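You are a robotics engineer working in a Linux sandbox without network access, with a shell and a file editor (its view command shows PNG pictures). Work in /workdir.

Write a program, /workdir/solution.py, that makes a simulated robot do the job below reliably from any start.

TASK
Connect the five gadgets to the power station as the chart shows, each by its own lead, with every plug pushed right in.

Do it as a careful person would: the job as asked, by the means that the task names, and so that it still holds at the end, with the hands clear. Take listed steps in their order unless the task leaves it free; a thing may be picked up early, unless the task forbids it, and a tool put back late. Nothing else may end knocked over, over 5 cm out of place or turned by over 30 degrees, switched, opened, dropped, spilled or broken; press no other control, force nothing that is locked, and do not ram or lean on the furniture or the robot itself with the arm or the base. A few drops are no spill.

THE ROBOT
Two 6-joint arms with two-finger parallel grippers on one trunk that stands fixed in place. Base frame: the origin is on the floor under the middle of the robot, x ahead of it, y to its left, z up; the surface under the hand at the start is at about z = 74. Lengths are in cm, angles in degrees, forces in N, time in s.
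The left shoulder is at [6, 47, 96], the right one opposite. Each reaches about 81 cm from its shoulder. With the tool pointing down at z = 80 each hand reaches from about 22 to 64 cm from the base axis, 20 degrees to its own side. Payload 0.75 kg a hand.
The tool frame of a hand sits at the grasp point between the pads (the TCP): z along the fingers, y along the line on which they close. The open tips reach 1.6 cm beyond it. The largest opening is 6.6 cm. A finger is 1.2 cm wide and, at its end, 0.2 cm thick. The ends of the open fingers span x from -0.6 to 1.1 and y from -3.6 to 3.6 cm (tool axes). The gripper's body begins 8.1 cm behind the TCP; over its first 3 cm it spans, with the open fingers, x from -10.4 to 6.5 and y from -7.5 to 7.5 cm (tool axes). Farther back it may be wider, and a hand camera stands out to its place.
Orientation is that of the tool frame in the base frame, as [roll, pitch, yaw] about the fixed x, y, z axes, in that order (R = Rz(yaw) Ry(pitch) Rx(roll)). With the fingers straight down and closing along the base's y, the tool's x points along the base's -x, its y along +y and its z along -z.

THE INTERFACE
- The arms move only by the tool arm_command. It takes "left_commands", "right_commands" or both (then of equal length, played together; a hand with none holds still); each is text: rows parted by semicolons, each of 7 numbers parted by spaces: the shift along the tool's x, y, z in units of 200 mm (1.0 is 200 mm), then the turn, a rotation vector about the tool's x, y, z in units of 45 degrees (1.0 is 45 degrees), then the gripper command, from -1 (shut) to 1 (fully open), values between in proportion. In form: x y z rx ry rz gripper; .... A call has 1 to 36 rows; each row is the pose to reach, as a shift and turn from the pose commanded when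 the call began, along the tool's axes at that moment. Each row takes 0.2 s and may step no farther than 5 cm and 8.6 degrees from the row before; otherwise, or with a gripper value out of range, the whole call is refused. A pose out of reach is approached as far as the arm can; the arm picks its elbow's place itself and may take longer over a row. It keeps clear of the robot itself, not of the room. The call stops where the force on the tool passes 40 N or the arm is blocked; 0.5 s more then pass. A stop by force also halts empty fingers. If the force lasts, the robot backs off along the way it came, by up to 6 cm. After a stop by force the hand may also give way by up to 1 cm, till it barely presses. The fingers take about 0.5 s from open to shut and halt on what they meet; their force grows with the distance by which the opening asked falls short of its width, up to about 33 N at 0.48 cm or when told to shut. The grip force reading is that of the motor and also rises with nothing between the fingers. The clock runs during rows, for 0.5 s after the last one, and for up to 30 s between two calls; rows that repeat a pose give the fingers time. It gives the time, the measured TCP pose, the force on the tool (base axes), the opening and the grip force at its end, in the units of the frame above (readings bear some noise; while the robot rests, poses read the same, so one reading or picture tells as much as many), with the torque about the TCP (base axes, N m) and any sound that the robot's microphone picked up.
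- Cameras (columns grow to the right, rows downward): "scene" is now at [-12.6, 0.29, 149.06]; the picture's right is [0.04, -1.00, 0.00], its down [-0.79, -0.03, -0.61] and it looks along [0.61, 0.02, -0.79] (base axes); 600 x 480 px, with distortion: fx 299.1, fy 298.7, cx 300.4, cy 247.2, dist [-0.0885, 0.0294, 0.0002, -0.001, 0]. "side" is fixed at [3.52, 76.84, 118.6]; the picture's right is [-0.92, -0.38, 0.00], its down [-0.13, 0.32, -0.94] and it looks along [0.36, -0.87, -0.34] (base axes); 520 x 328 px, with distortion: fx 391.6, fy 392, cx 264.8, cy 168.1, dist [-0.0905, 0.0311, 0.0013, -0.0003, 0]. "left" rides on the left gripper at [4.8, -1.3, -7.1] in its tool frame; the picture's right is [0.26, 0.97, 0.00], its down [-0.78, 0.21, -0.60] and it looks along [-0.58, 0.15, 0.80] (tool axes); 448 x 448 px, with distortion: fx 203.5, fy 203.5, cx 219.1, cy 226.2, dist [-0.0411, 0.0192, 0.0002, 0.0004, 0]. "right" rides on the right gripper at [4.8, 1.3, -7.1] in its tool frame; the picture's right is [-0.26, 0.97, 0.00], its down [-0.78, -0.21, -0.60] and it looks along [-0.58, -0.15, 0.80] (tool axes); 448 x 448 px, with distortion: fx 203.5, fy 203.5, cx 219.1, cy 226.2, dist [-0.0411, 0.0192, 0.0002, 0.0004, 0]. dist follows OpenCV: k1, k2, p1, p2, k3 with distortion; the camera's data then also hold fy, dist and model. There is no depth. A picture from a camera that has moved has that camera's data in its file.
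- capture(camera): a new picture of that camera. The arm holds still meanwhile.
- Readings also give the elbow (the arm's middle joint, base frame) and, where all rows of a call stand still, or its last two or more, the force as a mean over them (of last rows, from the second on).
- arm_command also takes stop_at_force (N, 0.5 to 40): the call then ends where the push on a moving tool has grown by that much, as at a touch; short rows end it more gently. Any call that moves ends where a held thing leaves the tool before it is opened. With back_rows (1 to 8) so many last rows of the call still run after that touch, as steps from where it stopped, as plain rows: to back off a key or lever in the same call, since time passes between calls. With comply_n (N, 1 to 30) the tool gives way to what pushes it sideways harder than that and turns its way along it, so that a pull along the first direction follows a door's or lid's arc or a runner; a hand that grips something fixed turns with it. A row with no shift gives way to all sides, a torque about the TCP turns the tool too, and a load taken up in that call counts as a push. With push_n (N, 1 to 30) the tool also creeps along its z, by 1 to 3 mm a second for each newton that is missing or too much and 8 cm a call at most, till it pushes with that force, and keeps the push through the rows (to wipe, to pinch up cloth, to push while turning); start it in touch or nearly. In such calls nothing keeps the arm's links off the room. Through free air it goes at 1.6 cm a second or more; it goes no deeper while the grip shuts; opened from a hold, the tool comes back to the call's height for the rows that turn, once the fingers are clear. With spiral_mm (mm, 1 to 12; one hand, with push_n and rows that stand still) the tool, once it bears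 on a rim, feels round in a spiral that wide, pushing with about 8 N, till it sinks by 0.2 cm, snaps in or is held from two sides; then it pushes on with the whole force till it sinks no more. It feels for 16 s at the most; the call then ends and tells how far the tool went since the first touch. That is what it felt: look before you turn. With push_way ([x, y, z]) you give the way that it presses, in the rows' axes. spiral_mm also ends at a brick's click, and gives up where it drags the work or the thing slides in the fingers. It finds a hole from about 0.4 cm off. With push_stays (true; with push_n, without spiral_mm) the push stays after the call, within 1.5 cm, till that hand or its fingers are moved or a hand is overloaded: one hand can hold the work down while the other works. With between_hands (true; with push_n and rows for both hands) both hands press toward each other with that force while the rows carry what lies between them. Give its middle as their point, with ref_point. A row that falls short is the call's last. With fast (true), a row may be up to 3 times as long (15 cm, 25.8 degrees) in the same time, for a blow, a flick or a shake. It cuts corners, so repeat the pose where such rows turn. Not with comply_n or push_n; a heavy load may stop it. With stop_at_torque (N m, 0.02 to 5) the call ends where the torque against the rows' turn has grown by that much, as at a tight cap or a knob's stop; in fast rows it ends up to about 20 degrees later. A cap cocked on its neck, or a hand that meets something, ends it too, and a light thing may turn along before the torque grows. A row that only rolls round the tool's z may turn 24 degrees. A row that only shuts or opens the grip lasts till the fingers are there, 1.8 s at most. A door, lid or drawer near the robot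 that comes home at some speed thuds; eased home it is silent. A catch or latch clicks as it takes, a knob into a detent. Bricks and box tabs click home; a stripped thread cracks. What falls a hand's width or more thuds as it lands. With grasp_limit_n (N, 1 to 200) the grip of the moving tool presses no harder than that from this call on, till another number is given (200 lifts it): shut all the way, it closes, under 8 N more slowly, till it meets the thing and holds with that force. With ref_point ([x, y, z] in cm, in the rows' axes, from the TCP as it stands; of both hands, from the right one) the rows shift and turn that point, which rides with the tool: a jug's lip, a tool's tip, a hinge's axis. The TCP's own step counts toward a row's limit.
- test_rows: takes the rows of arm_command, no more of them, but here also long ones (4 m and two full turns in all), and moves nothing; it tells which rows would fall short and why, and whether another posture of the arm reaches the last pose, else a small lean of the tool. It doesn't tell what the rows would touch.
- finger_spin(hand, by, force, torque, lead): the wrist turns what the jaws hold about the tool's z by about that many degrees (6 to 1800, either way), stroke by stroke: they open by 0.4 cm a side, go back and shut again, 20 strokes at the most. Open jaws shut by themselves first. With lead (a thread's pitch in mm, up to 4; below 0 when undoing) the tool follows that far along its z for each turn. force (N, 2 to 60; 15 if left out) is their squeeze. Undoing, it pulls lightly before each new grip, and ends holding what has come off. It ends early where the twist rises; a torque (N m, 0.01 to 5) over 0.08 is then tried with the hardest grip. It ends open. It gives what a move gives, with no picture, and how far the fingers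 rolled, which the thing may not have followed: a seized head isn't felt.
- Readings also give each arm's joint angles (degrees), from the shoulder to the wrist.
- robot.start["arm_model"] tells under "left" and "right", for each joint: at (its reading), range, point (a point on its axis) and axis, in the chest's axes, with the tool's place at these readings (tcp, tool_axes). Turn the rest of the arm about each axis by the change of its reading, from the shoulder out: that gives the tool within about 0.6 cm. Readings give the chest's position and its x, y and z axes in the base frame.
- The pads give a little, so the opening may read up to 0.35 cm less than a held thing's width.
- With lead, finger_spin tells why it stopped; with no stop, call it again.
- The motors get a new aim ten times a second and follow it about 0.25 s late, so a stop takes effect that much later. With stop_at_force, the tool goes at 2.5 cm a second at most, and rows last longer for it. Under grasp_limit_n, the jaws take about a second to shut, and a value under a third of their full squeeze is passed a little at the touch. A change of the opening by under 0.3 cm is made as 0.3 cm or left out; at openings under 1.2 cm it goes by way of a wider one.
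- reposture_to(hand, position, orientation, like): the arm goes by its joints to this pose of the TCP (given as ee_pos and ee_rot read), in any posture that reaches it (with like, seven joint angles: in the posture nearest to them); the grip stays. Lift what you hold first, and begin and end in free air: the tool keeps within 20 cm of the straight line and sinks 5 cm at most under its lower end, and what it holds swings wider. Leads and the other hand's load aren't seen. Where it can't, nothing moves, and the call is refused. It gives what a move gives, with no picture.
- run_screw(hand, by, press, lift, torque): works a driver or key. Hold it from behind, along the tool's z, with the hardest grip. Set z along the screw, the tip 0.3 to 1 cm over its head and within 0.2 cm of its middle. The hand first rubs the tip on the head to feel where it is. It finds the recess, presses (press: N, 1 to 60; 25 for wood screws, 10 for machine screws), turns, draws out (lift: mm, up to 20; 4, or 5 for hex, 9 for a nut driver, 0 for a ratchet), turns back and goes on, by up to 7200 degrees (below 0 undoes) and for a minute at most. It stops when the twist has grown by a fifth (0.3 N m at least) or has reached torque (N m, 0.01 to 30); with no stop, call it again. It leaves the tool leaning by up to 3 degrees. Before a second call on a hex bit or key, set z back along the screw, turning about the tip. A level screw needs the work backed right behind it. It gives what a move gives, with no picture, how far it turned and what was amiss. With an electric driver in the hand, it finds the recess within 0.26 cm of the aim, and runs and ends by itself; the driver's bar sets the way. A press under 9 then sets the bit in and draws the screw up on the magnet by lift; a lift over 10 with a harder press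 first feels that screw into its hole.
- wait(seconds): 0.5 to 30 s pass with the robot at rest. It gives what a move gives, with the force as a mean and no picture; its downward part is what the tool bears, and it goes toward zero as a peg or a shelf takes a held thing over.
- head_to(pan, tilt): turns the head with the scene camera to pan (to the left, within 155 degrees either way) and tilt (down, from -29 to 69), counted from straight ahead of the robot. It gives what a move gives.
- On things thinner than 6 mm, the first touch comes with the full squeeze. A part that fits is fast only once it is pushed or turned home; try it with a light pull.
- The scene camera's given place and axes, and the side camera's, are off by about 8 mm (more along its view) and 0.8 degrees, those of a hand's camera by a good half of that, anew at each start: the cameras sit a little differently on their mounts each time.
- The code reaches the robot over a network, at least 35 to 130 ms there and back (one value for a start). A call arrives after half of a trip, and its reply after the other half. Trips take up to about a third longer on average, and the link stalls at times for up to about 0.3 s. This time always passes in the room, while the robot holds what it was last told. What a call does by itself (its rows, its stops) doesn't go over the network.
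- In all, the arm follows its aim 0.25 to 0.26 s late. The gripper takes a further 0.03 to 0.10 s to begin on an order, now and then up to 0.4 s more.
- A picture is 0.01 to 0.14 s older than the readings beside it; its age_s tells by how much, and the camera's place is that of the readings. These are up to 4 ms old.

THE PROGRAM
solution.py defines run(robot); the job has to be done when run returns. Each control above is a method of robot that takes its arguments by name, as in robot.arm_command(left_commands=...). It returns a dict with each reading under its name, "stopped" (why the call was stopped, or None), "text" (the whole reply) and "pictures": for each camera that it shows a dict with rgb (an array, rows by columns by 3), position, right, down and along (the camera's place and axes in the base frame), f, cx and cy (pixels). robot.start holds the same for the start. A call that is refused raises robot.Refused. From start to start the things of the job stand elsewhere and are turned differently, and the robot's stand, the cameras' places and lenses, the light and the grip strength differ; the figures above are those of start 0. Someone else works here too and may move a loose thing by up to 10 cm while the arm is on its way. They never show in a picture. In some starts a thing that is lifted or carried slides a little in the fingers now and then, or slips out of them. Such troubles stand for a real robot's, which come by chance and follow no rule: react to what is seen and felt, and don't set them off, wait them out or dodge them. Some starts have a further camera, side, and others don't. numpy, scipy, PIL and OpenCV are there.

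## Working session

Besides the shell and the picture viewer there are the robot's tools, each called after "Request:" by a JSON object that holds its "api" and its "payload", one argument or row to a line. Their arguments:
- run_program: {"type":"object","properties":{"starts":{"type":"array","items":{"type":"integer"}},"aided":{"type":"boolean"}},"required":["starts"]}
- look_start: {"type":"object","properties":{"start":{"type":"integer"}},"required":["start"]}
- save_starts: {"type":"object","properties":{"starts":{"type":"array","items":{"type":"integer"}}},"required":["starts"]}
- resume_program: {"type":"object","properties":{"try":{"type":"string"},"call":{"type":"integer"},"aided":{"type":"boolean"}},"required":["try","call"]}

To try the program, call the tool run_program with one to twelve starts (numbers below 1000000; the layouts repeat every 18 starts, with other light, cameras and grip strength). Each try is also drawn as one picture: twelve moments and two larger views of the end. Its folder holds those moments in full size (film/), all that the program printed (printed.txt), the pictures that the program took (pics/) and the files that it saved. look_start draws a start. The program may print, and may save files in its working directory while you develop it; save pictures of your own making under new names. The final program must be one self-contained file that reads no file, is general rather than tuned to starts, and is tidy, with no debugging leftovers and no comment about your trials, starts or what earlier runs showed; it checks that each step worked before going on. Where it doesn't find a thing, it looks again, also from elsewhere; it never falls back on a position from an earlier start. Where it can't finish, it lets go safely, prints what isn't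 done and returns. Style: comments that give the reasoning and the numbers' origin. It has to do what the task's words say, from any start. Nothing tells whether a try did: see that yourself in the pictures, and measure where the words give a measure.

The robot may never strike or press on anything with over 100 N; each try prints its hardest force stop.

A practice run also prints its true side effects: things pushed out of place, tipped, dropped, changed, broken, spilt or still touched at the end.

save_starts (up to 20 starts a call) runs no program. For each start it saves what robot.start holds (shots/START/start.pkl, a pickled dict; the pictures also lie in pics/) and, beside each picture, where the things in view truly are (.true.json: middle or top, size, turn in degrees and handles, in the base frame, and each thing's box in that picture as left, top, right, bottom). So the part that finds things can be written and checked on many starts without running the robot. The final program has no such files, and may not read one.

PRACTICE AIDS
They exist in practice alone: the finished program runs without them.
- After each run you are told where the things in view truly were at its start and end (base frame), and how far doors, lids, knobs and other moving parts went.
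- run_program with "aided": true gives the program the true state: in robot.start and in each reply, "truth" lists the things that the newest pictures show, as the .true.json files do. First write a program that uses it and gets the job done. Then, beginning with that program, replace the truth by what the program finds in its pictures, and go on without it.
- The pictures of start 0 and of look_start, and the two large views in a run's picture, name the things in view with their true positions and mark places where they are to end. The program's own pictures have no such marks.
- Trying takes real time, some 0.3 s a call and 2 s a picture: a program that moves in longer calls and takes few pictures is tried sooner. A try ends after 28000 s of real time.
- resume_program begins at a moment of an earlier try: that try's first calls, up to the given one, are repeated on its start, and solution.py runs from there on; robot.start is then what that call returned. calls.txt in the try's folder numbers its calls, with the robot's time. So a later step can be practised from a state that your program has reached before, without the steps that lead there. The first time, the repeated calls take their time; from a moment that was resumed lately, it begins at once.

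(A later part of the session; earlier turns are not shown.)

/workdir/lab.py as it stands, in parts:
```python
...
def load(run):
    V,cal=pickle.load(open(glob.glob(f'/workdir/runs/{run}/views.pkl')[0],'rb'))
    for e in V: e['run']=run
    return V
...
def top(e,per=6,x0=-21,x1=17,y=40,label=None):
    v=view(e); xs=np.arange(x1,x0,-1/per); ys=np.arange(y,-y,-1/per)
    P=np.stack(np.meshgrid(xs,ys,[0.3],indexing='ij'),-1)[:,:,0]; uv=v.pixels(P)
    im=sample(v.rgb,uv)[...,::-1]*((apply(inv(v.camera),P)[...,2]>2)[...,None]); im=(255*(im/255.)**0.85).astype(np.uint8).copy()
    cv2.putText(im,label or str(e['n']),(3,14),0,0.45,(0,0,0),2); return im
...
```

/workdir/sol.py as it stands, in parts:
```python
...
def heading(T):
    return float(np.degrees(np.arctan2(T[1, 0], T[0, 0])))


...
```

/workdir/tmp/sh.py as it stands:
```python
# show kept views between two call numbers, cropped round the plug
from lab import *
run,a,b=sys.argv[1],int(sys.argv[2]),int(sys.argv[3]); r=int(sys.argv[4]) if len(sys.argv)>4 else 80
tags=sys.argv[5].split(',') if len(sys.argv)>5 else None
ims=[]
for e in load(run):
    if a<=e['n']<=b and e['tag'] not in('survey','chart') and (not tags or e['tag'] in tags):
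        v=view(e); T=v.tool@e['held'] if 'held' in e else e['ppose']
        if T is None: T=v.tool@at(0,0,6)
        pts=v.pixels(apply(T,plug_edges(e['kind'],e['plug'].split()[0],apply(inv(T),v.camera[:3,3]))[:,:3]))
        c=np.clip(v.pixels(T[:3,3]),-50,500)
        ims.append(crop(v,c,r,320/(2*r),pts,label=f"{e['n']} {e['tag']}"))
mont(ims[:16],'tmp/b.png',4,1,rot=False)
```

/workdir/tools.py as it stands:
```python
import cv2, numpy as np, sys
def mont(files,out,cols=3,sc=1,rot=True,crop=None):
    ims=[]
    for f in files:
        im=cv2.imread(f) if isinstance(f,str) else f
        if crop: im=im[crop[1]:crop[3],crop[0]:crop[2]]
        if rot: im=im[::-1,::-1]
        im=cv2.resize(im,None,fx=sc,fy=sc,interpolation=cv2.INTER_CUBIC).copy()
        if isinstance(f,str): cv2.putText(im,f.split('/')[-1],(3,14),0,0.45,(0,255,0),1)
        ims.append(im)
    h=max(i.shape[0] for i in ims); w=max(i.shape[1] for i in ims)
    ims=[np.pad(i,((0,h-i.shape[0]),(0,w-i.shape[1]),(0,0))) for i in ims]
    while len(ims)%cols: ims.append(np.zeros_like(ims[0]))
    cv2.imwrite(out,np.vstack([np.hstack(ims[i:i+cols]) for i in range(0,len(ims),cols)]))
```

View /workdir/tmp/b.png

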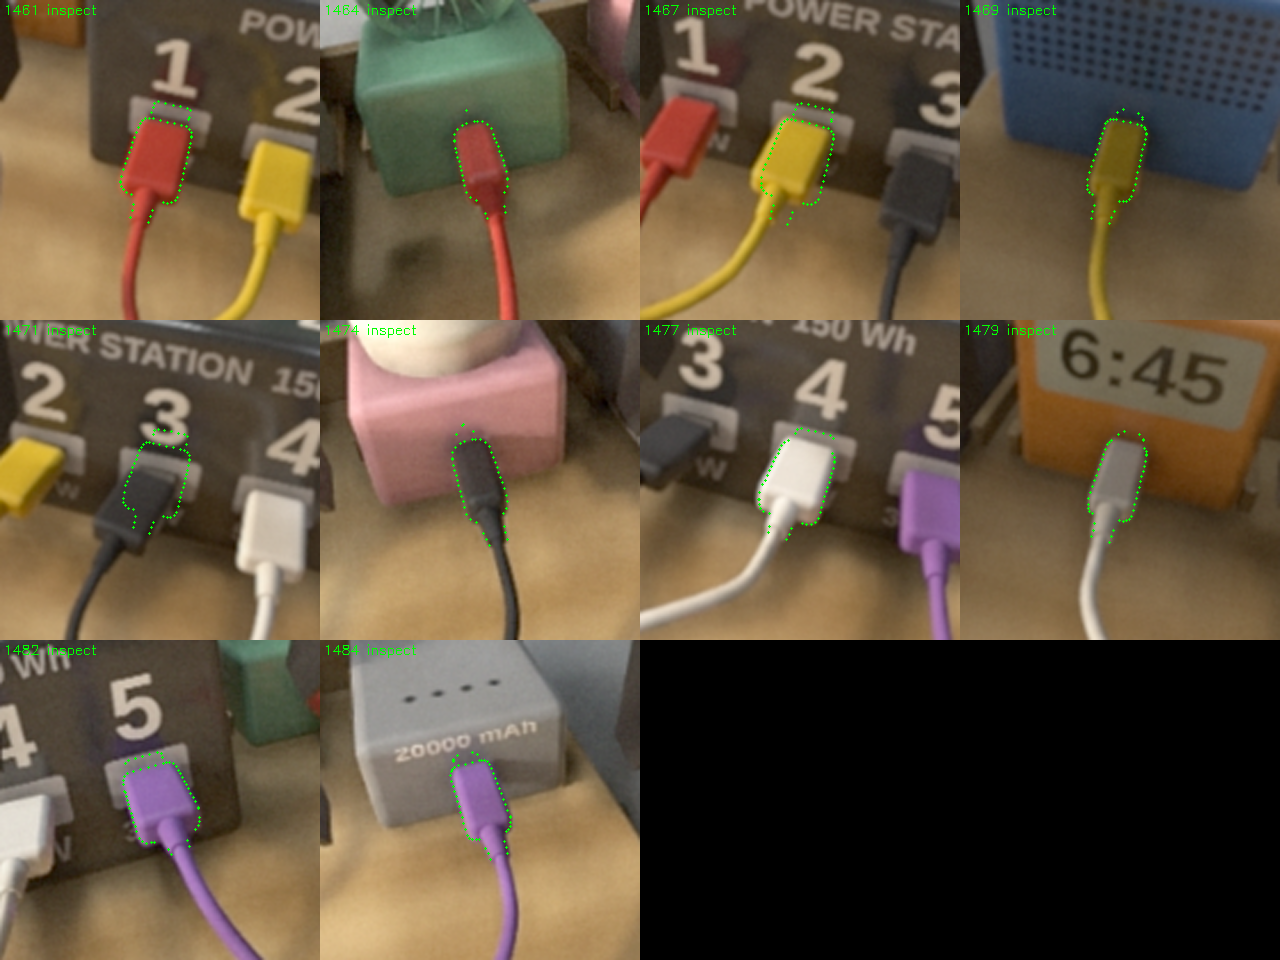

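```bash
cd /workdir; cat > tmp/skew.py <<'E'
from lab import *
import os
for f in sorted(glob.glob(f'runs/{sys.argv[1]}')):
    V=load(os.path.basename(f)); last={}; out=[]
    for e in V:
        if e['tag']=='result': out.append(f"<{e['plug'][0]}{e['plug'].split()[1][0]}@{e['n']}>")
        for n,t in e['truth'].items():
            if 'plug' in n and t['centre'][2]>76.8 and (n.split()[0],) in [(c,) for c,k,h,p in e['seated'] if (k=='wide')==('wide' in n)]:
                y=round((t['yaw']+90-heading(e['tboard'])+90)%180-90); s=(y,round(t['tilt']))
                if abs(y-last.get(n,(0,0))[0])>=3 or n not in last and abs(y)>2: out.append(f"{n[0]}{n.split()[1][0]}:{y}/{s[1]}({e['n']})"); last[n]=s
    print(f[5:],*out)
E
./py tmp/skew.py '027*'; ./py tmp/skew.py '024_start[05]'
```

```text
027_start1 <pw@146> <rs@196> <rw@271> <bw@352> <bs@419> <bs@458> bw:3/90(458) rw:-14/89(475) <yw@509> rw:-11/89(509) yw:-7/86(515) <ys@560> bw:-13/87(601) <ww@637> bw:-10/88(637) <ww@671> rw:-8/91(702) <ww@711> bw:-7/90(744) <ww@747> <ww@781> bw:-17/87(805) <ww@845> bw:-14/89(845) <ww@880> rw:-5/92(910) <ww@919> <ww@953> <ww@977> bw:-17/87(1001) rs:-3/91(1031) <ww@1041> rw:-2/92(1069) bw:-14/89(1069) <ww@1072> <ww@1116> <ws@1209> <ws@1244> <ws@1278> <ws@1311> <ws@1345> <ws@1403> ys:3/90(1403) bw:-11/91(1403) rw:1/92(1445) <ps@1454>
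027_start15 <pw@147> <rs@215> <rw@290> <bw@396> bw:3/88(401) <bs@454> rw:-17/84(471) <yw@507> rw:-14/88(507) <ys@558> pw:5/89(575) <ww@617> <ws@719> <ws@724> pw:2/91(736) rw:-11/91(965) <ps@968> pw:5/92(1002) <ps@1005> <ps@1037> <ps@1071>
027_start6 <pw@145> <rs@198> <rw@272> <bw@345> bw:4/90(410) <bs@413> <bs@418> <bs@482> rw:-11/89(499) <yw@533> rw:-8/90(533) <ys@586> bw:-16/85(628) bw:-19/84(655) yw:-5/89(728) yw:-10/99(731) <bw@1325> bw:-2/87(1331) bw:-16/84(1343) <bw@1449> bw:0/89(1455) bw:-17/86(1467) <bw@1574> bw:1/89(1579) bw:-15/86(1591) <ps@1705> bw:-12/89(1705)
027_start7 <rs@148> <rw@200> <bw@300> rw:3/91(300) <bs@390> <bs@430> rw:-15/86(447) <yw@482> rw:-12/88(482) <ys@531> <ww@595> <ww@632> <ww@661> <ww@698> ys:3/90(729) <ww@732> <ww@800> rw:-9/91(800) <ww@837> <ww@877> <ww@913> <ww@952> ww:-3/91(1017) <ws@1026> <pw@1124> rs:-3/91(1124) rw:-6/92(1152) <ps@1175> bs:-3/91(1175)
027_start8 <rs@174> <rw@248> <bw@335> <bw@370> <bw@412> <bs@462> rw:-8/88(479) bw:3/89(479) <yw@513> rw:-5/89(513) <ys@564> <ww@619> rw:-2/91(633) <ww@642> yw:-3/90(694) <ws@717> <pw@772> <ps@822>
027_start9 <rs@180> <rs@204> <rw@278> <bw@375> <bs@431> rw:-10/89(448) <yw@487> rw:-7/90(487) <ys@537> <ww@588> rw:-4/91(588) <ws@672> <ws@705> <ws@739> rw:-1/92(769) <ws@772> <ws@819> bs:-3/91(819) <pw@871> <ps@926>
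024_start0 <rs@189> <rw@271> <bw@346> <bs@407> <yw@466> <ys@530> <ww@595> ww:3/89(600) ww:0/89(651) <ws@670> ww:-3/90(670) <pw@729> <ps@780> pw:3/89(780)
024_start5 <pw@131> <rs@203> rs:4/92(208) <rw@311> rw:3/91(461) rs:1/91(494) <bw@503> <bs@573> <yw@652> <ys@722> <ww@772> bw:3/91(792) ww:-3/91(846) <ws@855> <ps@957>
```

View /workdir/tmp/a.png

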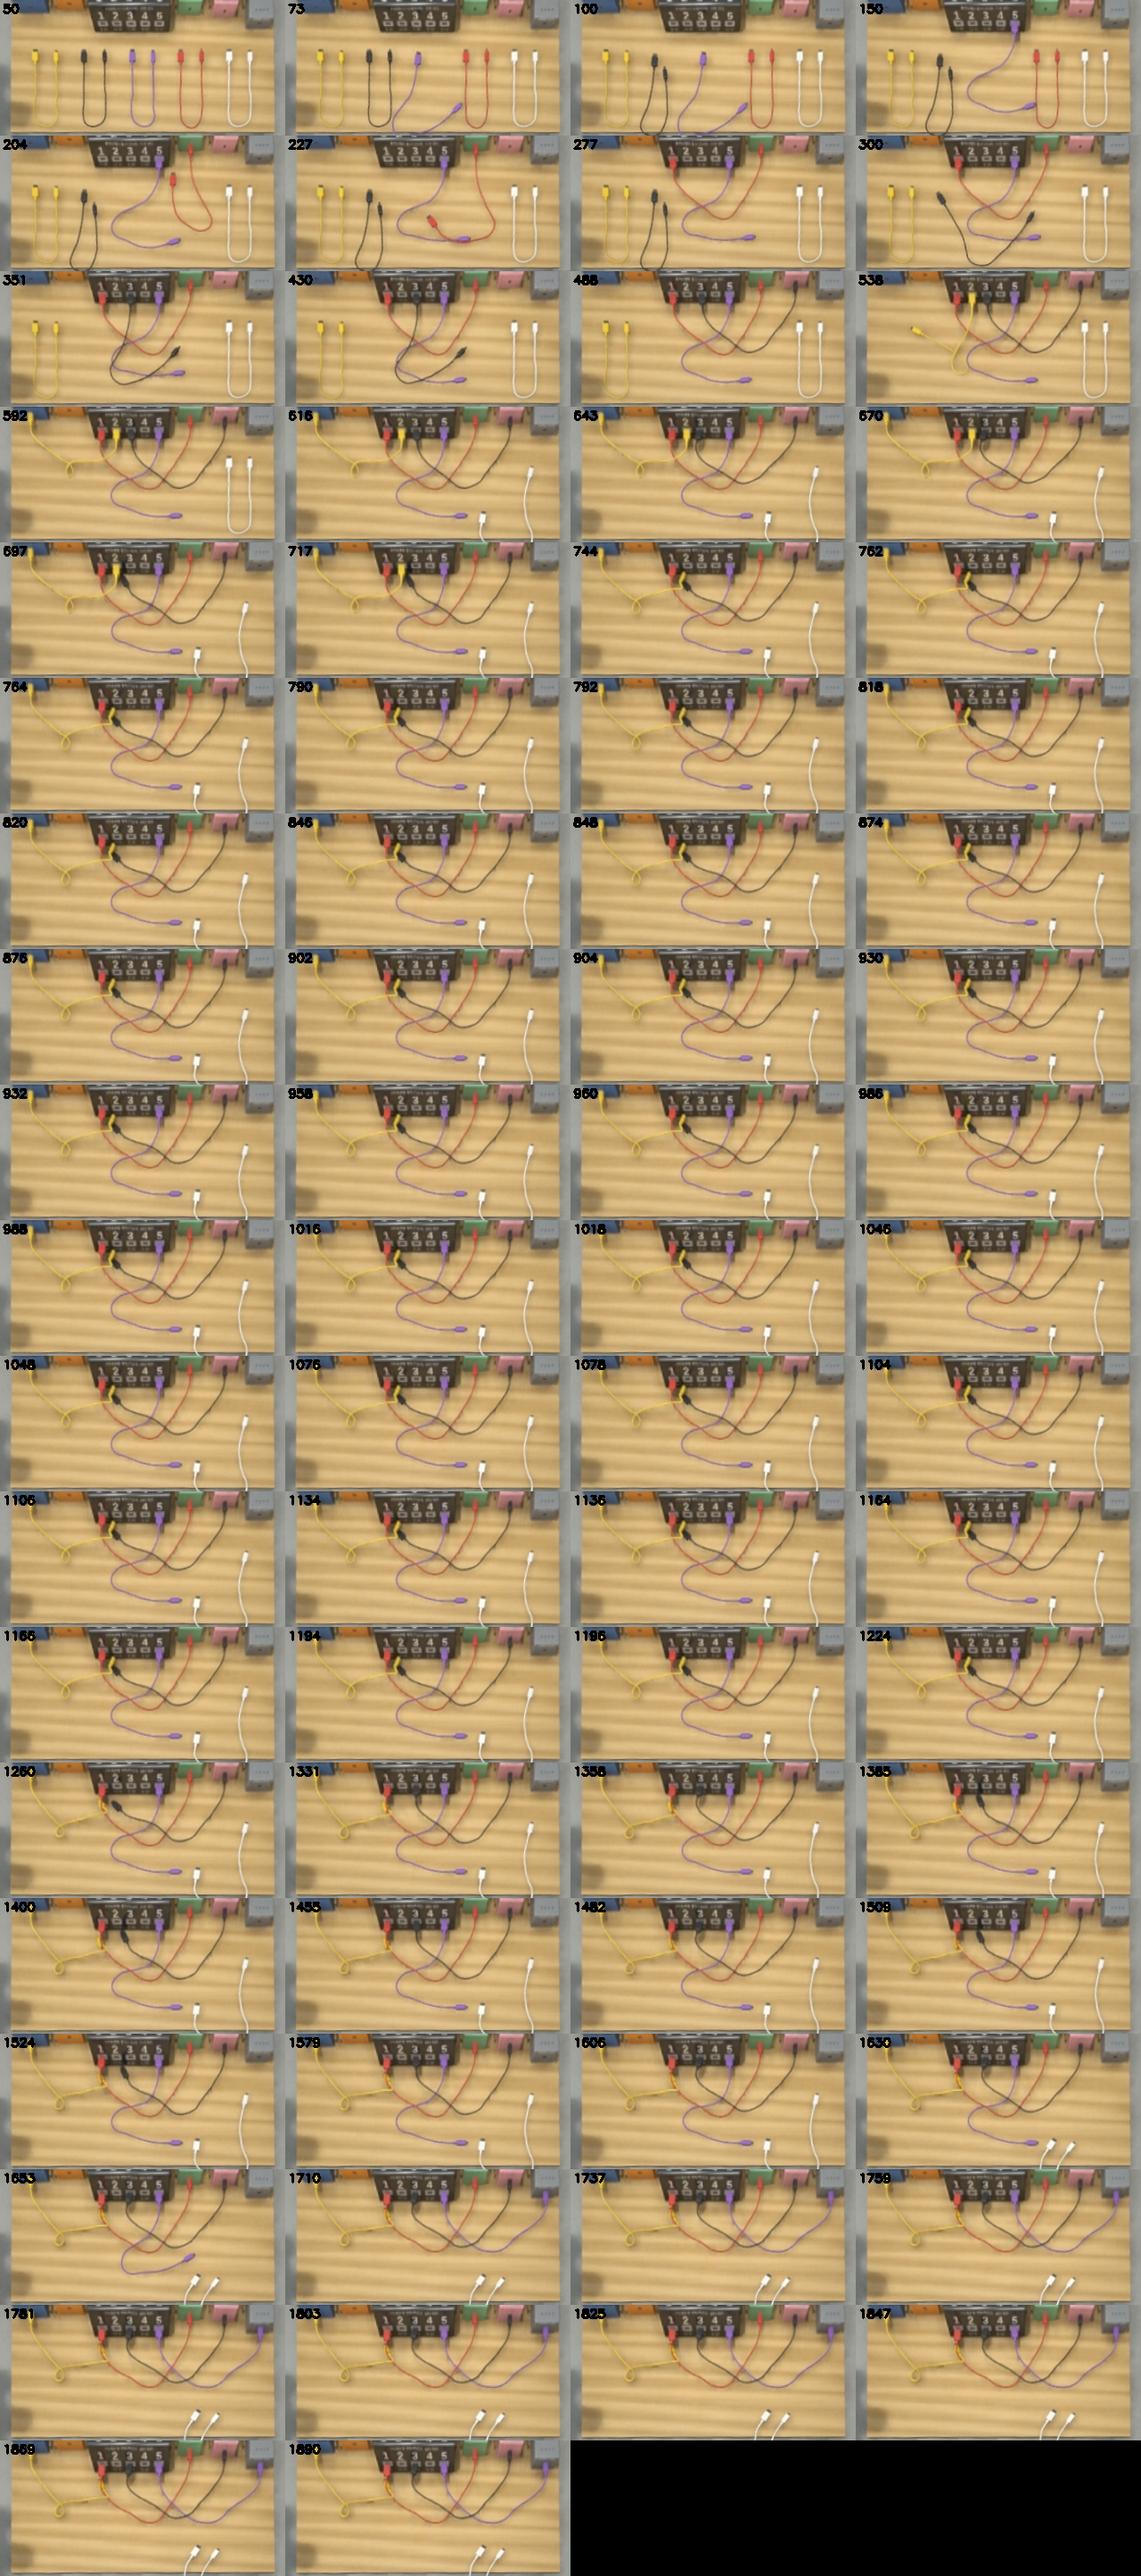

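```bash
cd /workdir; grep -n "def feel_socket" -A22 runs/024_start7/solution.py | cut -c1-140; for r in runs/024_* runs/027_*; do echo $r $(grep '] floor' $r/log.txt | sed 's/.*floor//; s/  */ /g; s/\[ /[/; s/ \]/]/' | head -12| tr '\n' '|'); done; awk -F'[][]' '$2>=620 && $2<=745' runs/027_start15/log.txt | grep -v 'housing \|board \|nudge' | cut -c1-200;  ./py tmp/sh.py 027_start15 610 800 70 spot,low,held,aim,result
```

```text
1453:    def feel_socket(self, arm, plug, tilt):
1454-        """The socket's pose, with its height taken from touching the board in front of it.
1455-
1456-        Looking down at 45 degrees, the camera can hardly tell lower from farther.
1457-        """
1458-        _, socket = self.visit_socket(arm, plug, tilt)
1459-        spots = [level(socket) @ at(x, y, 0) for y in (0, 1, -1, 2.5, -2.5) for x in (-2.5, -4, -6)]
1460-        spot = spots[np.argmax(np.minimum(self.room(np.array(spots)[:, :2, 3]), 1.6))]
1461-        arm.move(grasp_pose(spot, tilt, 5, 0), grasp_pose(spot, tilt, 2.5, 0), opening=1.3)
1462-        for height in (1.3, 0.5):
1463-            arm.nudge(grasp_pose(spot, tilt, height, 0))
1464-        height = arm.touch_down() + plug.socket[2, 3]
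1465-        self.note('floor', spot[:2, 3] - socket[:2, 3], height - plug.socket[2, 3], height - socket[2, 3])
1466-        arm.shift(by(0, 0, 5), pace=2)
1467-        # If the two disagree by a cord's thickness, the fingers were on a cord.
1468-        return level(socket, height if height < socket[2, 3] + 0.35 else socket[2, 3])
1469-
1470-    @staticmethod
1471-    def facing(arm, socket, short, up=0.0):
1472-        """The tool's pose with the plug's tip so far short of a socket and above its axis."""
1473-        return level(socket, socket[2, 3] + up) @ at(-short - arm.plug.tip[0], 0, 0) @ inv(arm.held)
1474-
1475-    def approach(self, arm, socket):
runs/024_start0 [-2.5 0.01] -0.25 -0.39| [-2.5 0.01] -0.24 -0.39| [-2.5 2.5] -0.14 -0.14| [-2.5 0.] -0.16 -0.14| [-2.5 -0.01] -0.18 -0.25| [-2.5 0.] -0.19 -0.19| [-2.5 -0.02] -0.18 -0.25| [-2.5 -0.] -0.32 -0.14| [-2.5 -0.03] -0.11 -0.19| [-2.5 -0.01] -0.28 -0.08| [-4. -0.01] -0.06 -0.1|
runs/024_start1 [-2.5 0.01] -0.11 -0.07| [-2.5 0.01] -0.08 -0.18| [-2.5 -0.] -0.05 -0.07| [-2.5 0.] -0.06 -0.0| [-2.5 -0.14] -0.02 -0.02| [-3.99 -0.23] -0.02 -0.02| [-3.99 -0.24] -0.04 -0.04| [-3.99 -0.24] 0.01 0.01| [-2.5 -0.15] -0.08 -0.11| [-2.5 -0.15] -0.09 -0.1| [-2.5 0.01] 0.01 -0.22| [-2.5 -0.] -0.05 -0.01|
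runs/024_start12 [-2.5 0.01] -0.22 -0.08| [-2.5 0.01] -0.22 -0.1| [-2.5 0.01] -0.23 -0.1| [-2.5 0.01] -0.18 -0.24| [-2.5 -0.02] -0.21 -0.13| [-2.5 0.03] -0.3 -0.07| [-2.5 0.01] -0.13 -0.2| [-2.5 -0.01] -0.29 -0.29| [-2.5 0.] -0.22 -0.21| [-2.5 0.01] -0.26 -0.09| [-2.5 0.01] -0.29 -0.13| [-2.5 -0.] -0.3 -0.23|
runs/024_start5 [-2.5 0.01] -0.29 -0.08| [-2.5 0.] -0.28 -0.31| [-2.5 -0.01] -0.1 -0.07| [-2.5 0.02] -0.36 -0.1| [-2.5 0.02] -0.38 -0.11| [-2.5 0.02] -0.37 -0.1| [-2.5 0.01] -0.16 -0.29| [-2.5 0.01] -0.09 -0.09| [-2.5 -0.01] -0.17 -0.22| [-2.5 0.02] -0.4 -0.14| [-2.5 -0.03] -0.17 -0.18| [-2.5 0.] 0.01 -0.13|
runs/024_start6 [-2.5 -0.01] -0.22 -0.09| [-2.5 -0.01] -0.02 -0.09| [-2.5 -0.] -0.09 -0.1| [-2.5 0.] -0.13 -0.09| [-2.5 -0.01] 0.07 -0.05| [-2.5 0.04] -0.13 -0.2| [-2.5 0.01] -0.14 -0.16| [-2.5 -0.02] -0.06 -0.28| [-6. 0.] -0.13 -0.02| [-2.5 0.] -0.17 -0.08| [-6. 2.5] -0.12 -0.01| [-2.5 0.] 0.22 -0.1|
runs/024_start7 [-2.5 -0.01] -0.21 -0.15| [-2.5 0.01] -0.21 -0.26| [-2.5 -0.01] -0.19 -0.17| [-2.5 -0.01] -0.21 -0.12| [-2.5 -0.14] -0.18 -0.17| [-2.5 -0.01] -0.22 -0.31| [-2.5 -0.] -0.28 -0.16| [-2.5 -0.03] -0.12 -0.15| [-2.5 -0.02] -0.15 -0.19| [-2.5 -0.02] -0.15 -0.18| [-2.5 -0.02] -0.21 -0.23| [-2.5 0.] -0.11 -0.22|
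runs/027_start1 [-2.5 0.01] -0.15 -0.07| [-2.5 0.02] -0.11 -0.28| [-2.5 -0.01] -0.1 -0.07| [-2.5 -0.] -0.13 -0.02| [-2.5 -0.] -0.01 -0.31| [-2.5 0.01] -0.1 -0.08| [-2.5 -0.] -0.02 -0.22| [-2.5 0.] -0.11 -0.03| [-2.5 -0.] -0.11 -0.03| [-2.5 -0.] -0.11 -0.03| [-2.5 -0.04] -0.05 -0.17| [-2.5 -0.04] 0.08 -0.02|
runs/027_start15 [-4. 0.02] -0.21 -0.06| [-2.5 0.01] -0.2 -0.23| [-2.5 -0.02] -0.14 -0.05| [-2.5 0.03] -0.32 -0.09| [-2.5 0.01] -0.08 -0.15| [-2.5 -0.] -0.17 -0.09| [-2.5 -0.] -0.24 -0.21| [-4. 0.02] -0.27 -0.09| [-2.5 -0.02] -0.23 -0.11| [-2.5 -0.03] -0.25 -0.15| [-2.5 -0.02] -0.21 -0.09| [-2.5 -0.01] -0.27 -0.16|
runs/027_start6 [-2.5 -0.] -0.24 -0.12| [-2.5 0.] -0.02 -0.13| [-2.5 -0.01] -0.1 -0.1| [-2.5 -0.] -0.16 -0.1| [-2.5 0.] 0.06 -0.2| [-2.5 -0.] 0.06 -0.2| [-2.5 0.] -0.15 -0.14| [-2.5 -0.01] -0.04 -0.27| [-2.5 -0.] -0.19 -0.08| [-2.5 0.] -0.18 -0.06| [-2.5 0.] -0.18 -0.05| [-2.5 -1.01] -0.17 -0.1|
runs/027_start7 [-2.5 0.] -0.22 -0.26| [-2.5 -0.] -0.14 -0.17| [-2.5 0.01] -0.18 -0.14| [-2.5 0.01] -0.14 -0.23| [-2.5 0.] -0.2 -0.21| [-2.5 -0.] -0.2 -0.3| [-2.5 -0.] -0.25 -0.16| [-2.5 -0.01] -0.27 -0.14| [-2.5 -0.02] -0.15 -0.21| [-2.5 -0.01] -0.24 -0.08| [-4. -0.] -0.0 -0.13|
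runs/027_start8 [-2.5 0.02] -0.21 -0.42| [-4. -0.] -0.09 -0.09| [-2.5 0.] -0.12 -0.07| [-2.5 -0.02] -0.2 -0.4| [-4. 0.01] -0.1 -0.1| [-2.5 -0.01] -0.0 -0.28| [-2.5 -0.] -0.24 -0.18| [-2.5 -0.03] 0.05 -0.16| [-4. 0.] -0.21 -0.14| [-4. -0.02] -0.12 -0.32|
runs/027_start9 [-2.5 -0.] -0.17 -0.28| [-4. -0.01] -0.1 -0.11| [-4. 0.04] -0.22 -0.03| [-2.5 -0.99] -0.09 -0.16| [-4. -0.01] -0.07 -0.12| [-2.5 -0.] -0.19 -0.23| [-4. 0.] -0.17 -0.06| [-2.5 -0.02] -0.12 -0.16| [-2.5 0.02] -0.21 -0.11| [-2.5 0.01] -0.0 -0.16|
[623] overview 269 354
[623] survey whf 1,-30 -0 | puf -13,-9 -75 B [42.8 -7. ] 0
[625] patch [('flat', 0.83), ('flat', 0.73)] [  0.53 -28.49   0.45] -60.82
[625] spot err [0.03 0.11 0.05] -2 90 [74.9, 75.7]
[625] carry white small plug right 15 [-15.  13.   0.   0.] room 6.12 cost 4.15 
[627] patch [('flat', 0.92), ('flat', 0.55)] [  0.53 -28.8    0.44] -59.78
[627] spot err [ 0.03 -0.2   0.04] -1 90 [74.9, 75.7]
[627] cords white small plug 2.0
[630] low 37 49 [-0.05  0.01  0.07  0.52 -1.86  0.36] err [ 0.03 -0.2   0.04] -1 90 [74.9, 75.7]
[636] grip 0.16 0.15 0.14 1.27 1.2
[642] CK {}
[646] overview 272 354
[646] survey whf -15,13 0 | puf -15,-9 -92 B [42.8 -7. ] 0
[648] patch [('flat', 0.92), ('flat', 0.56)] [-14.87  11.96   0.44] -55.72
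[648] spot err [ 0.13 -0.34 -0.26] -1 90 [74.9, 76.2]
[648] direct white small plug left 15 0.02
[650] socket 65 74 [-0.13  0.03 -0.13  0.04  0.32  0.56] [0.02 0.01 0.02]
[654] floor [-2.5  -0.02] -0.23 -0.11
[657] patch [('flat', 0.8), ('flat', 0.51)] [-15.    11.79   0.45] -58.0
[657] spot err [ 0.   -0.51 -0.25] -3 90 [74.9, 76.2]
[657] cords white small plug 2.0
[660] low 30 50 [ 0.03 -0.01  0.05 -1.86  0.12 -0.26] err [ 0.   -0.51 -0.25] -3 90 [74.9, 76.2]
[667] grip 0.14 0.09 0.09 1.49 1.39
[667] Setback the fingers closed to 1.39 cm on the white small plug
[668] left hand out of reach, approached as far as the arm can: row 1 (row 1: the arm can't take that pose from this posture; short by 0.0 cm and 3.0 degrees)
[670] CK {}
[672] overview 273 354
[672] survey whf -15,12 -58 | puf -15,-9 -92 B [42.8 -7. ] 0
[674] patch [('flat', 0.82), ('flat', 0.7)] [-14.78  11.99   0.43] -59.76
[674] patch [('flat', 0.33), ('flat', 0.12)] [-21.27  18.68   0.65] -89.59
[674] spot err [ 0.32 -0.31 -0.27] 0 90 [74.9, 76.2]
[674] direct white small plug left 15 0.01
[676] socket 60 67 [-0.05  0.04 -0.11  0.06  0.21  0.59] [0.02 0.01 0.01]
[680] floor [-2.5  -0.03] -0.25 -0.15
[683] patch [('flat', 0.74), ('flat', 0.51)] [-14.96  11.61   0.44] -58.62
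[683] spot err [ 0.14 -0.69 -0.26] 1 90 [74.9, 76.2]
[683] cords white small plug 2.0
[686] low 33 50 [-0.03  0.16  0.06 -2.11 -0.39 -3.01] err [ 0.14 -0.69 -0.26] 1 90 [74.9, 76.2]
[692] grip 0.3 0.08 0.08 1.44 1.2
[694] held 22 25 35 1.71 [ 0.11 -0.07 -0.   -0.    0.03 -0.18] err [ 0.19 -0.47 -0.18] 12.6
[698] socket 22 28 [ 0.09 -0.01 -0.17  0.1  -0.23  0.71] [0.05 0.02 0.02]
[698] held 21 22 34 4.19 [ 0.    0.01  0.   -0.01  0.    0.04] err [ 0.34  0.12 -0.4 ] 4.7
[700] socket 20 24 [ 0.06 -0.01 -0.15  0.12 -0.17  0.65] [0.05 0.02 0.03]
[700] held 19 20 29 0.72 [ 0.    0.01  0.   -0.01 -0.    0.18] err [ 0.35  0.12 -0.44] 5.1
[702] socket 12 18 [ 0.03  0.01 -0.13  0.19 -0.16  0.59] [0.04 0.02 0.02]
[702] held 22 22 29 0.51 [ 0.   -0.01  0.    0.   -0.02  0.11] err [ 0.31  0.18 -0.42] 5.1
[708] aim white small plug 0 -0.06 [14.38 20.06  1.95] 1.2 err [ 0.32  0.21 -0.51] 5.0
[709] push 0 [-0.04 -0.07  0.01] [0.21 0.05 0.  ]
[710] push 2 [0.27 0.07 0.05] [ 0.11  0.05 -0.23]
[711] push 4 [ 0.42 -0.02  0.  ] [ 0.02 -0.35 -0.18]
[712] push 6 [ 0.43 -0.03 -0.02] [-0.26 -0.56 -0.07]
[713] push 8 [ 0.45 -0.08 -0.02] [-0.17 -0.45 -0.34]
[714] push 15 [ 0.47 -0.14 -0.07] [ 0.02 -0.35 -0.28]
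[715] push 18 [ 0.51 -0.14 -0.27] [ 0.21 -0.06 -0.01]
[716] STOP stopped in row 3 (left hand): the force on the tool passed its limit at 40 N (the readings are from after the stop); the commanded pose is now the measured one
[716] stop 21 [ 0.5  -0.19 -0.27]
[717] STOP stopped in row 6 (left hand): the force on the tool passed its limit at 40 N (the readings are from after the stop); the commanded pose is now the measured one
[717] push 21 [ 0.5  -0.68  1.26] [-0.56 -0.63 -0.29]
[719] result white small plug stuck err [ 0.4   0.26 -0.5 ] 1.3
[722] push 0 [ 0.94 -0.77  1.24] [-0.37  0.43  0.68]
[724] result white small plug stuck err [ 0.82  0.16 -0.51] 4.6
[727] Setback the white small plug did not go into its socket
[734] CK {}
[736] overview 273 354
[736] survey whf -15,12 -62 | puf -15,-9 -92 B [42.8 -7. ] 0
[738] patch [('flat', 0.91), ('flat', 0.62)] [-15.3   12.09   0.46] -65.35
[738] spot err [ 0.4  -0.11 -0.24] 0 90 [74.9, 76.3]
[738] direct white small plug left 15 0.02
[740] socket 66 74 [ 0.02  0.04 -0.13  0.02  0.35  0.38] [0.02 0.02 0.02]
[744] floor [-2.5  -0.02] -0.21 -0.09
```

View /workdir/tmp/b.png

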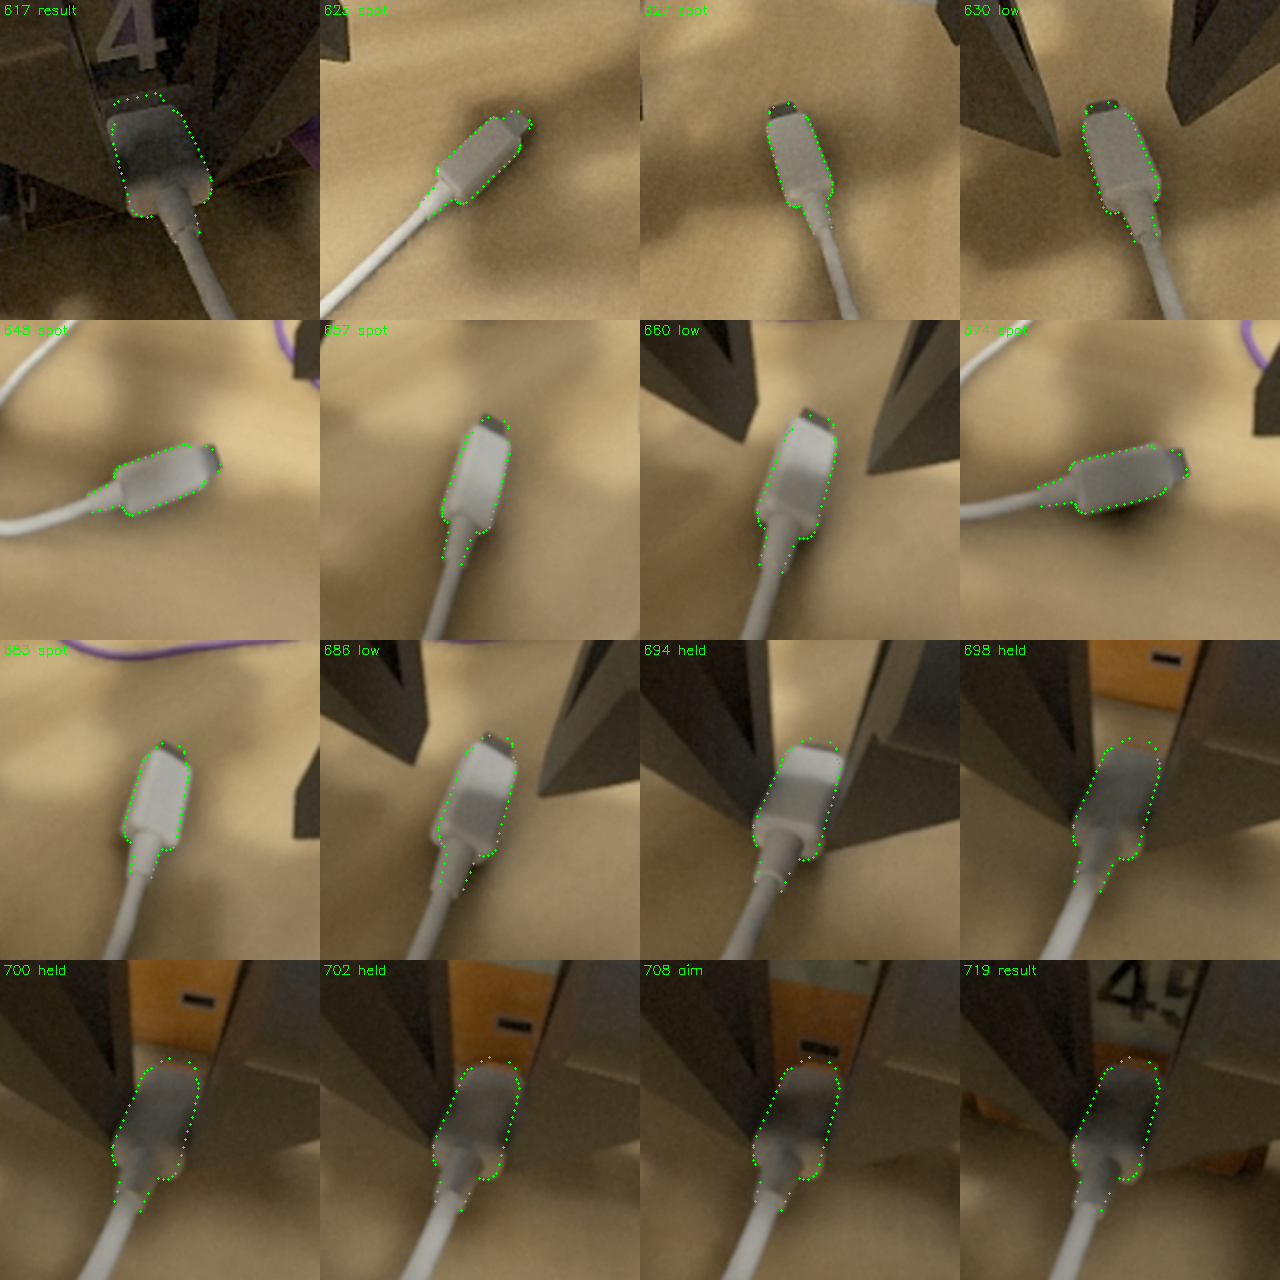

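```bash
cd /workdir; cat > tmp/t.py <<'E'
from lab import *
ims=[]
for run,ns in (('027_start15',(560,640,660)),('027_start9',(580,600,630)),('027_start8',(640,660,715)),('027_start7',(950,970,1020)),('024_start5',(770,790,850))):
    V=[e for e in load(run) if e['tag']=='survey']
    for n in ns:
        c=[e for e in V if e['n']>=n]
        if n==640: c=[e for e in V if e['n']>=620]
        if n==660 and run.endswith('15'): c=[e for e in V if e['n']>=645]
        ims.append(top(c[0],5,label=f"{run} {c[0]['n']}"))
mont(ims,'tmp/b.png',3,1,rot=False)
E
./py tmp/t.py; grep "carry white" runs/027*/log.txt | cut -c6-150; cat tmp/sw.py; ./py tmp/sw.py '027*' | head -60
```

```text
027_start1/log.txt:[568] carry white wide plug right 15 [-15.  -14.5   0.  -60. ] room 4.48 cost 4.39 
027_start1/log.txt:[1124] carry white small plug right 15 [-15.  -13.5   0.  -45. ] room 2.99 cost 2.98 
027_start15/log.txt:[625] carry white small plug right 15 [-15.  13.   0.   0.] room 6.12 cost 4.15 
027_start6/log.txt:[594] carry white wide plug right 15 [-15.  -14.5   0.  -60. ] room 2.81 cost 4.74 
027_start6/log.txt:[1608] carry white small plug right 15 [-15.  -20.5   0.  -45. ] room 3.12 cost 5.99 
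027_start7/log.txt:[959] carry white small plug right 15 [  3.   -6.5   0.  -30. ] room 2.46 cost 3.44 
027_start8/log.txt:[649] carry white small plug right 15 [-10.    6.5   0.    0. ] room 4.35 cost 4.47 
027_start9/log.txt:[595] carry white small plug right 15 [-8.  10.5  0.   0. ] room 5.1 cost 4.3 
from lab import *
import re,os
for pat in sys.argv[1:]:
 for f in sorted(glob.glob(f'runs/{pat}/log.txt')):
    run=f.split('/')[1]; V=load(run); L=open(f).read()
    for m in re.finditer(r'\[(\d+)\] carry (\w+ \w+ plug) (\w+) (\d+) \[(.*?)\]',L):
        n=int(m[1]); p=[float(x) for x in m[5].split()]
        nxt=L[m.end():]; ck=re.search(r'\[(\d+)\] CK',nxt)
        if 'Setback' in nxt[:ck.start()]: continue
        e=[e for e in V if e['tag']=='survey' and e['n']>int(ck[1])]
        if not e: continue
        e=e[0]; B=inv(e['tboard']); mate=m[2].replace('wide','X').replace('small','wide').replace('X','small')
        if m[2] not in e['truth'] or mate not in e['truth']: continue
        t=e['truth'][m[2]]; q=apply(B,t['centre']); o=apply(B,e['truth'][mate]['centre'])
        s=re.search(r'survey.*'+m[2][:2]+('w' if 'wide' in m[2] else '[fb]')+r' (\S+) (\S+)',nxt)
        print(run[4:],n,m[2][:-5],m[3][0],'set',p[0],p[1],p[3],'-> %.0f %.0f z%.2f yaw'%tuple(q),s and s[2],round(t['yaw']+90),'mate %.0f %.0f'%tuple(o[:2]),'bearing %.0f span %.0f'%(np.degrees(np.arctan2(*(q-o)[1::-1])),norm((q-o)[:2])))
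start1 52 purple small l set -13.0 -6.5 0.0 -> -12 -7 z0.40 yaw -0 -42 mate 0 3 bearing -141 span 16
start1 79 black small l set -3.0 13.5 0.0 -> -3 14 z0.60 yaw 0 6 mate 0 16 bearing -137 span 4
start1 204 red wide r set -7.0 -2.5 0.0 -> -7 -2 z0.50 yaw 0 31 mate 12 -13 bearing 148 span 21
start1 279 black small l set -15.0 -3.0 75.0 -> -15 -2 z0.70 yaw 75 28 mate -4 14 bearing -125 span 20
start1 568 white wide r set -15.0 -14.5 -60.0 -> -15 -15 z0.50 yaw -60 -11 mate -2 -29 bearing 134 span 18
start1 1124 white small r set -15.0 -13.5 -45.0 -> -16 -14 z0.40 yaw -45 -83 mate 7 -1 bearing -149 span 26
start15 56 black small l set -5.0 13.5 0.0 -> -5 14 z0.60 yaw 0 3 mate -1 16 bearing -147 span 5
start15 81 purple small r set -14.0 -7.0 0.0 -> -14 -8 z0.40 yaw 0 -50 mate 0 3 bearing -143 span 18
start15 223 red wide r set -7.0 0.0 -60.0 -> -7 -0 z0.60 yaw -60 -1 mate 12 -13 bearing 145 span 22
start15 297 black small l set -15.0 10.0 0.0 -> -15 10 z0.60 yaw -0 -24 mate -2 17 bearing -152 span 14
start15 320 black small r set -6.0 -11.0 0.0 -> -6 -12 z0.60 yaw 0 -32 mate -3 16 bearing -97 span 28
start15 625 white small r set -15.0 13.0 0.0 -> -15 12 z0.70 yaw 0 -55 mate 7 -1 bearing 149 span 25
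start15 888 purple small r set -15.0 -17.0 -15.0 -> -14 -18 z0.40 yaw -15 -53 mate 7 -5 bearing -148 span 25
start6 52 purple small l set -14.0 -7.0 0.0 -> -14 -8 z0.40 yaw 0 -46 mate 0 3 bearing -141 span 18
start6 79 black small l set -4.0 13.5 0.0 -> -4 13 z0.60 yaw -0 4 mate -0 16 bearing -140 span 5
start6 206 red wide r set -8.0 -2.0 0.0 -> -7 -1 z0.50 yaw 0 33 mate 12 -13 bearing 148 span 22
start6 279 black small l set -6.0 -9.0 -30.0 -> -6 -9 z0.60 yaw -30 -33 mate -1 16 bearing -102 span 25
start6 594 white wide r set -15.0 -14.5 -60.0 -> -15 -15 z0.50 yaw -60 -11 mate -2 -29 bearing 134 span 19
start6 1608 white small r set -15.0 -20.5 -45.0 -> -15 -20 z0.50 yaw -45 -37 mate -14 -15 bearing -97 span 6
start6 1632 purple small l set -8.0 -12.5 -45.0 -> -8 -13 z0.40 yaw -45 -61 mate 7 -4 bearing -150 span 17
start7 52 purple small r set -12.0 -13.5 0.0 -> -11 -15 z0.50 yaw -0 -37 mate 1 3 bearing -125 span 21
start7 76 purple wide l set -12.0 -4.5 0.0 -> -12 -4 z0.50 yaw -0 -3 mate -12 -14 bearing 94 span 10
start7 214 black small l set 1.0 -3.5 15.0 -> 1 -3 z0.60 yaw 97 10 mate 1 16 bearing -91 span 19
start7 959 white small r set 3.0 -6.5 -30.0 -> 6 -6 z0.50 yaw 4 3 mate 7 -1 bearing -98 span 6
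start7 1055 purple small r set -1.0 -11.5 -30.0 -> -1 -11 z0.50 yaw -30 9 mate -11 1 bearing -51 span 16
start8 56 black small l set -4.0 13.5 0.0 -> -4 13 z0.60 yaw -0 5 mate 1 16 bearing -147 span 6
start8 79 purple small r set -8.0 -20.0 0.0 -> -8 -20 z0.50 yaw 0 -33 mate 1 3 bearing -110 span 24
start8 102 purple wide r set -12.0 4.0 0.0 -> -12 4 z0.40 yaw -0 28 mate -8 -20 bearing 99 span 25
start8 182 red wide r set -1.0 3.0 0.0 -> -1 3 z0.40 yaw 0 46 mate 12 -13 bearing 128 span 20
start8 255 black small l set 1.0 -2.0 0.0 -> 1 -2 z0.60 yaw 0 -2 mate 0 16 bearing -87 span 18
start8 649 white small r set -10.0 6.5 0.0 -> -11 7 z0.40 yaw 0 80 mate 7 -1 bearing 157 span 19
start9 52 black small l set -4.0 13.5 0.0 -> -4 14 z0.60 yaw -0 4 mate -0 16 bearing -142 span 5
start9 75 purple small r set -8.0 -20.0 0.0 -> -8 -20 z0.50 yaw 0 -31 mate 0 2 bearing -111 span 24
start9 98 purple wide r set -12.0 3.5 -75.0 -> -12 3 z0.60 yaw -75 -27 mate -8 -19 bearing 99 span 22
start9 212 red wide r set -2.0 7.0 0.0 -> -2 7 z0.40 yaw 0 49 mate 12 -13 bearing 124 span 24
start9 285 black small r set 1.0 -3.0 0.0 -> 1 -3 z0.60 yaw 0 -5 mate -0 16 bearing -86 span 19
start9 309 black wide l set -7.0 6.5 0.0 -> -7 6 z0.40 yaw -0 4 mate 1 -3 bearing 131 span 12
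start9 595 white small r set -8.0 10.5 0.0 -> -8 10 z0.40 yaw 0 61 mate 7 -1 bearing 143 span 19
```

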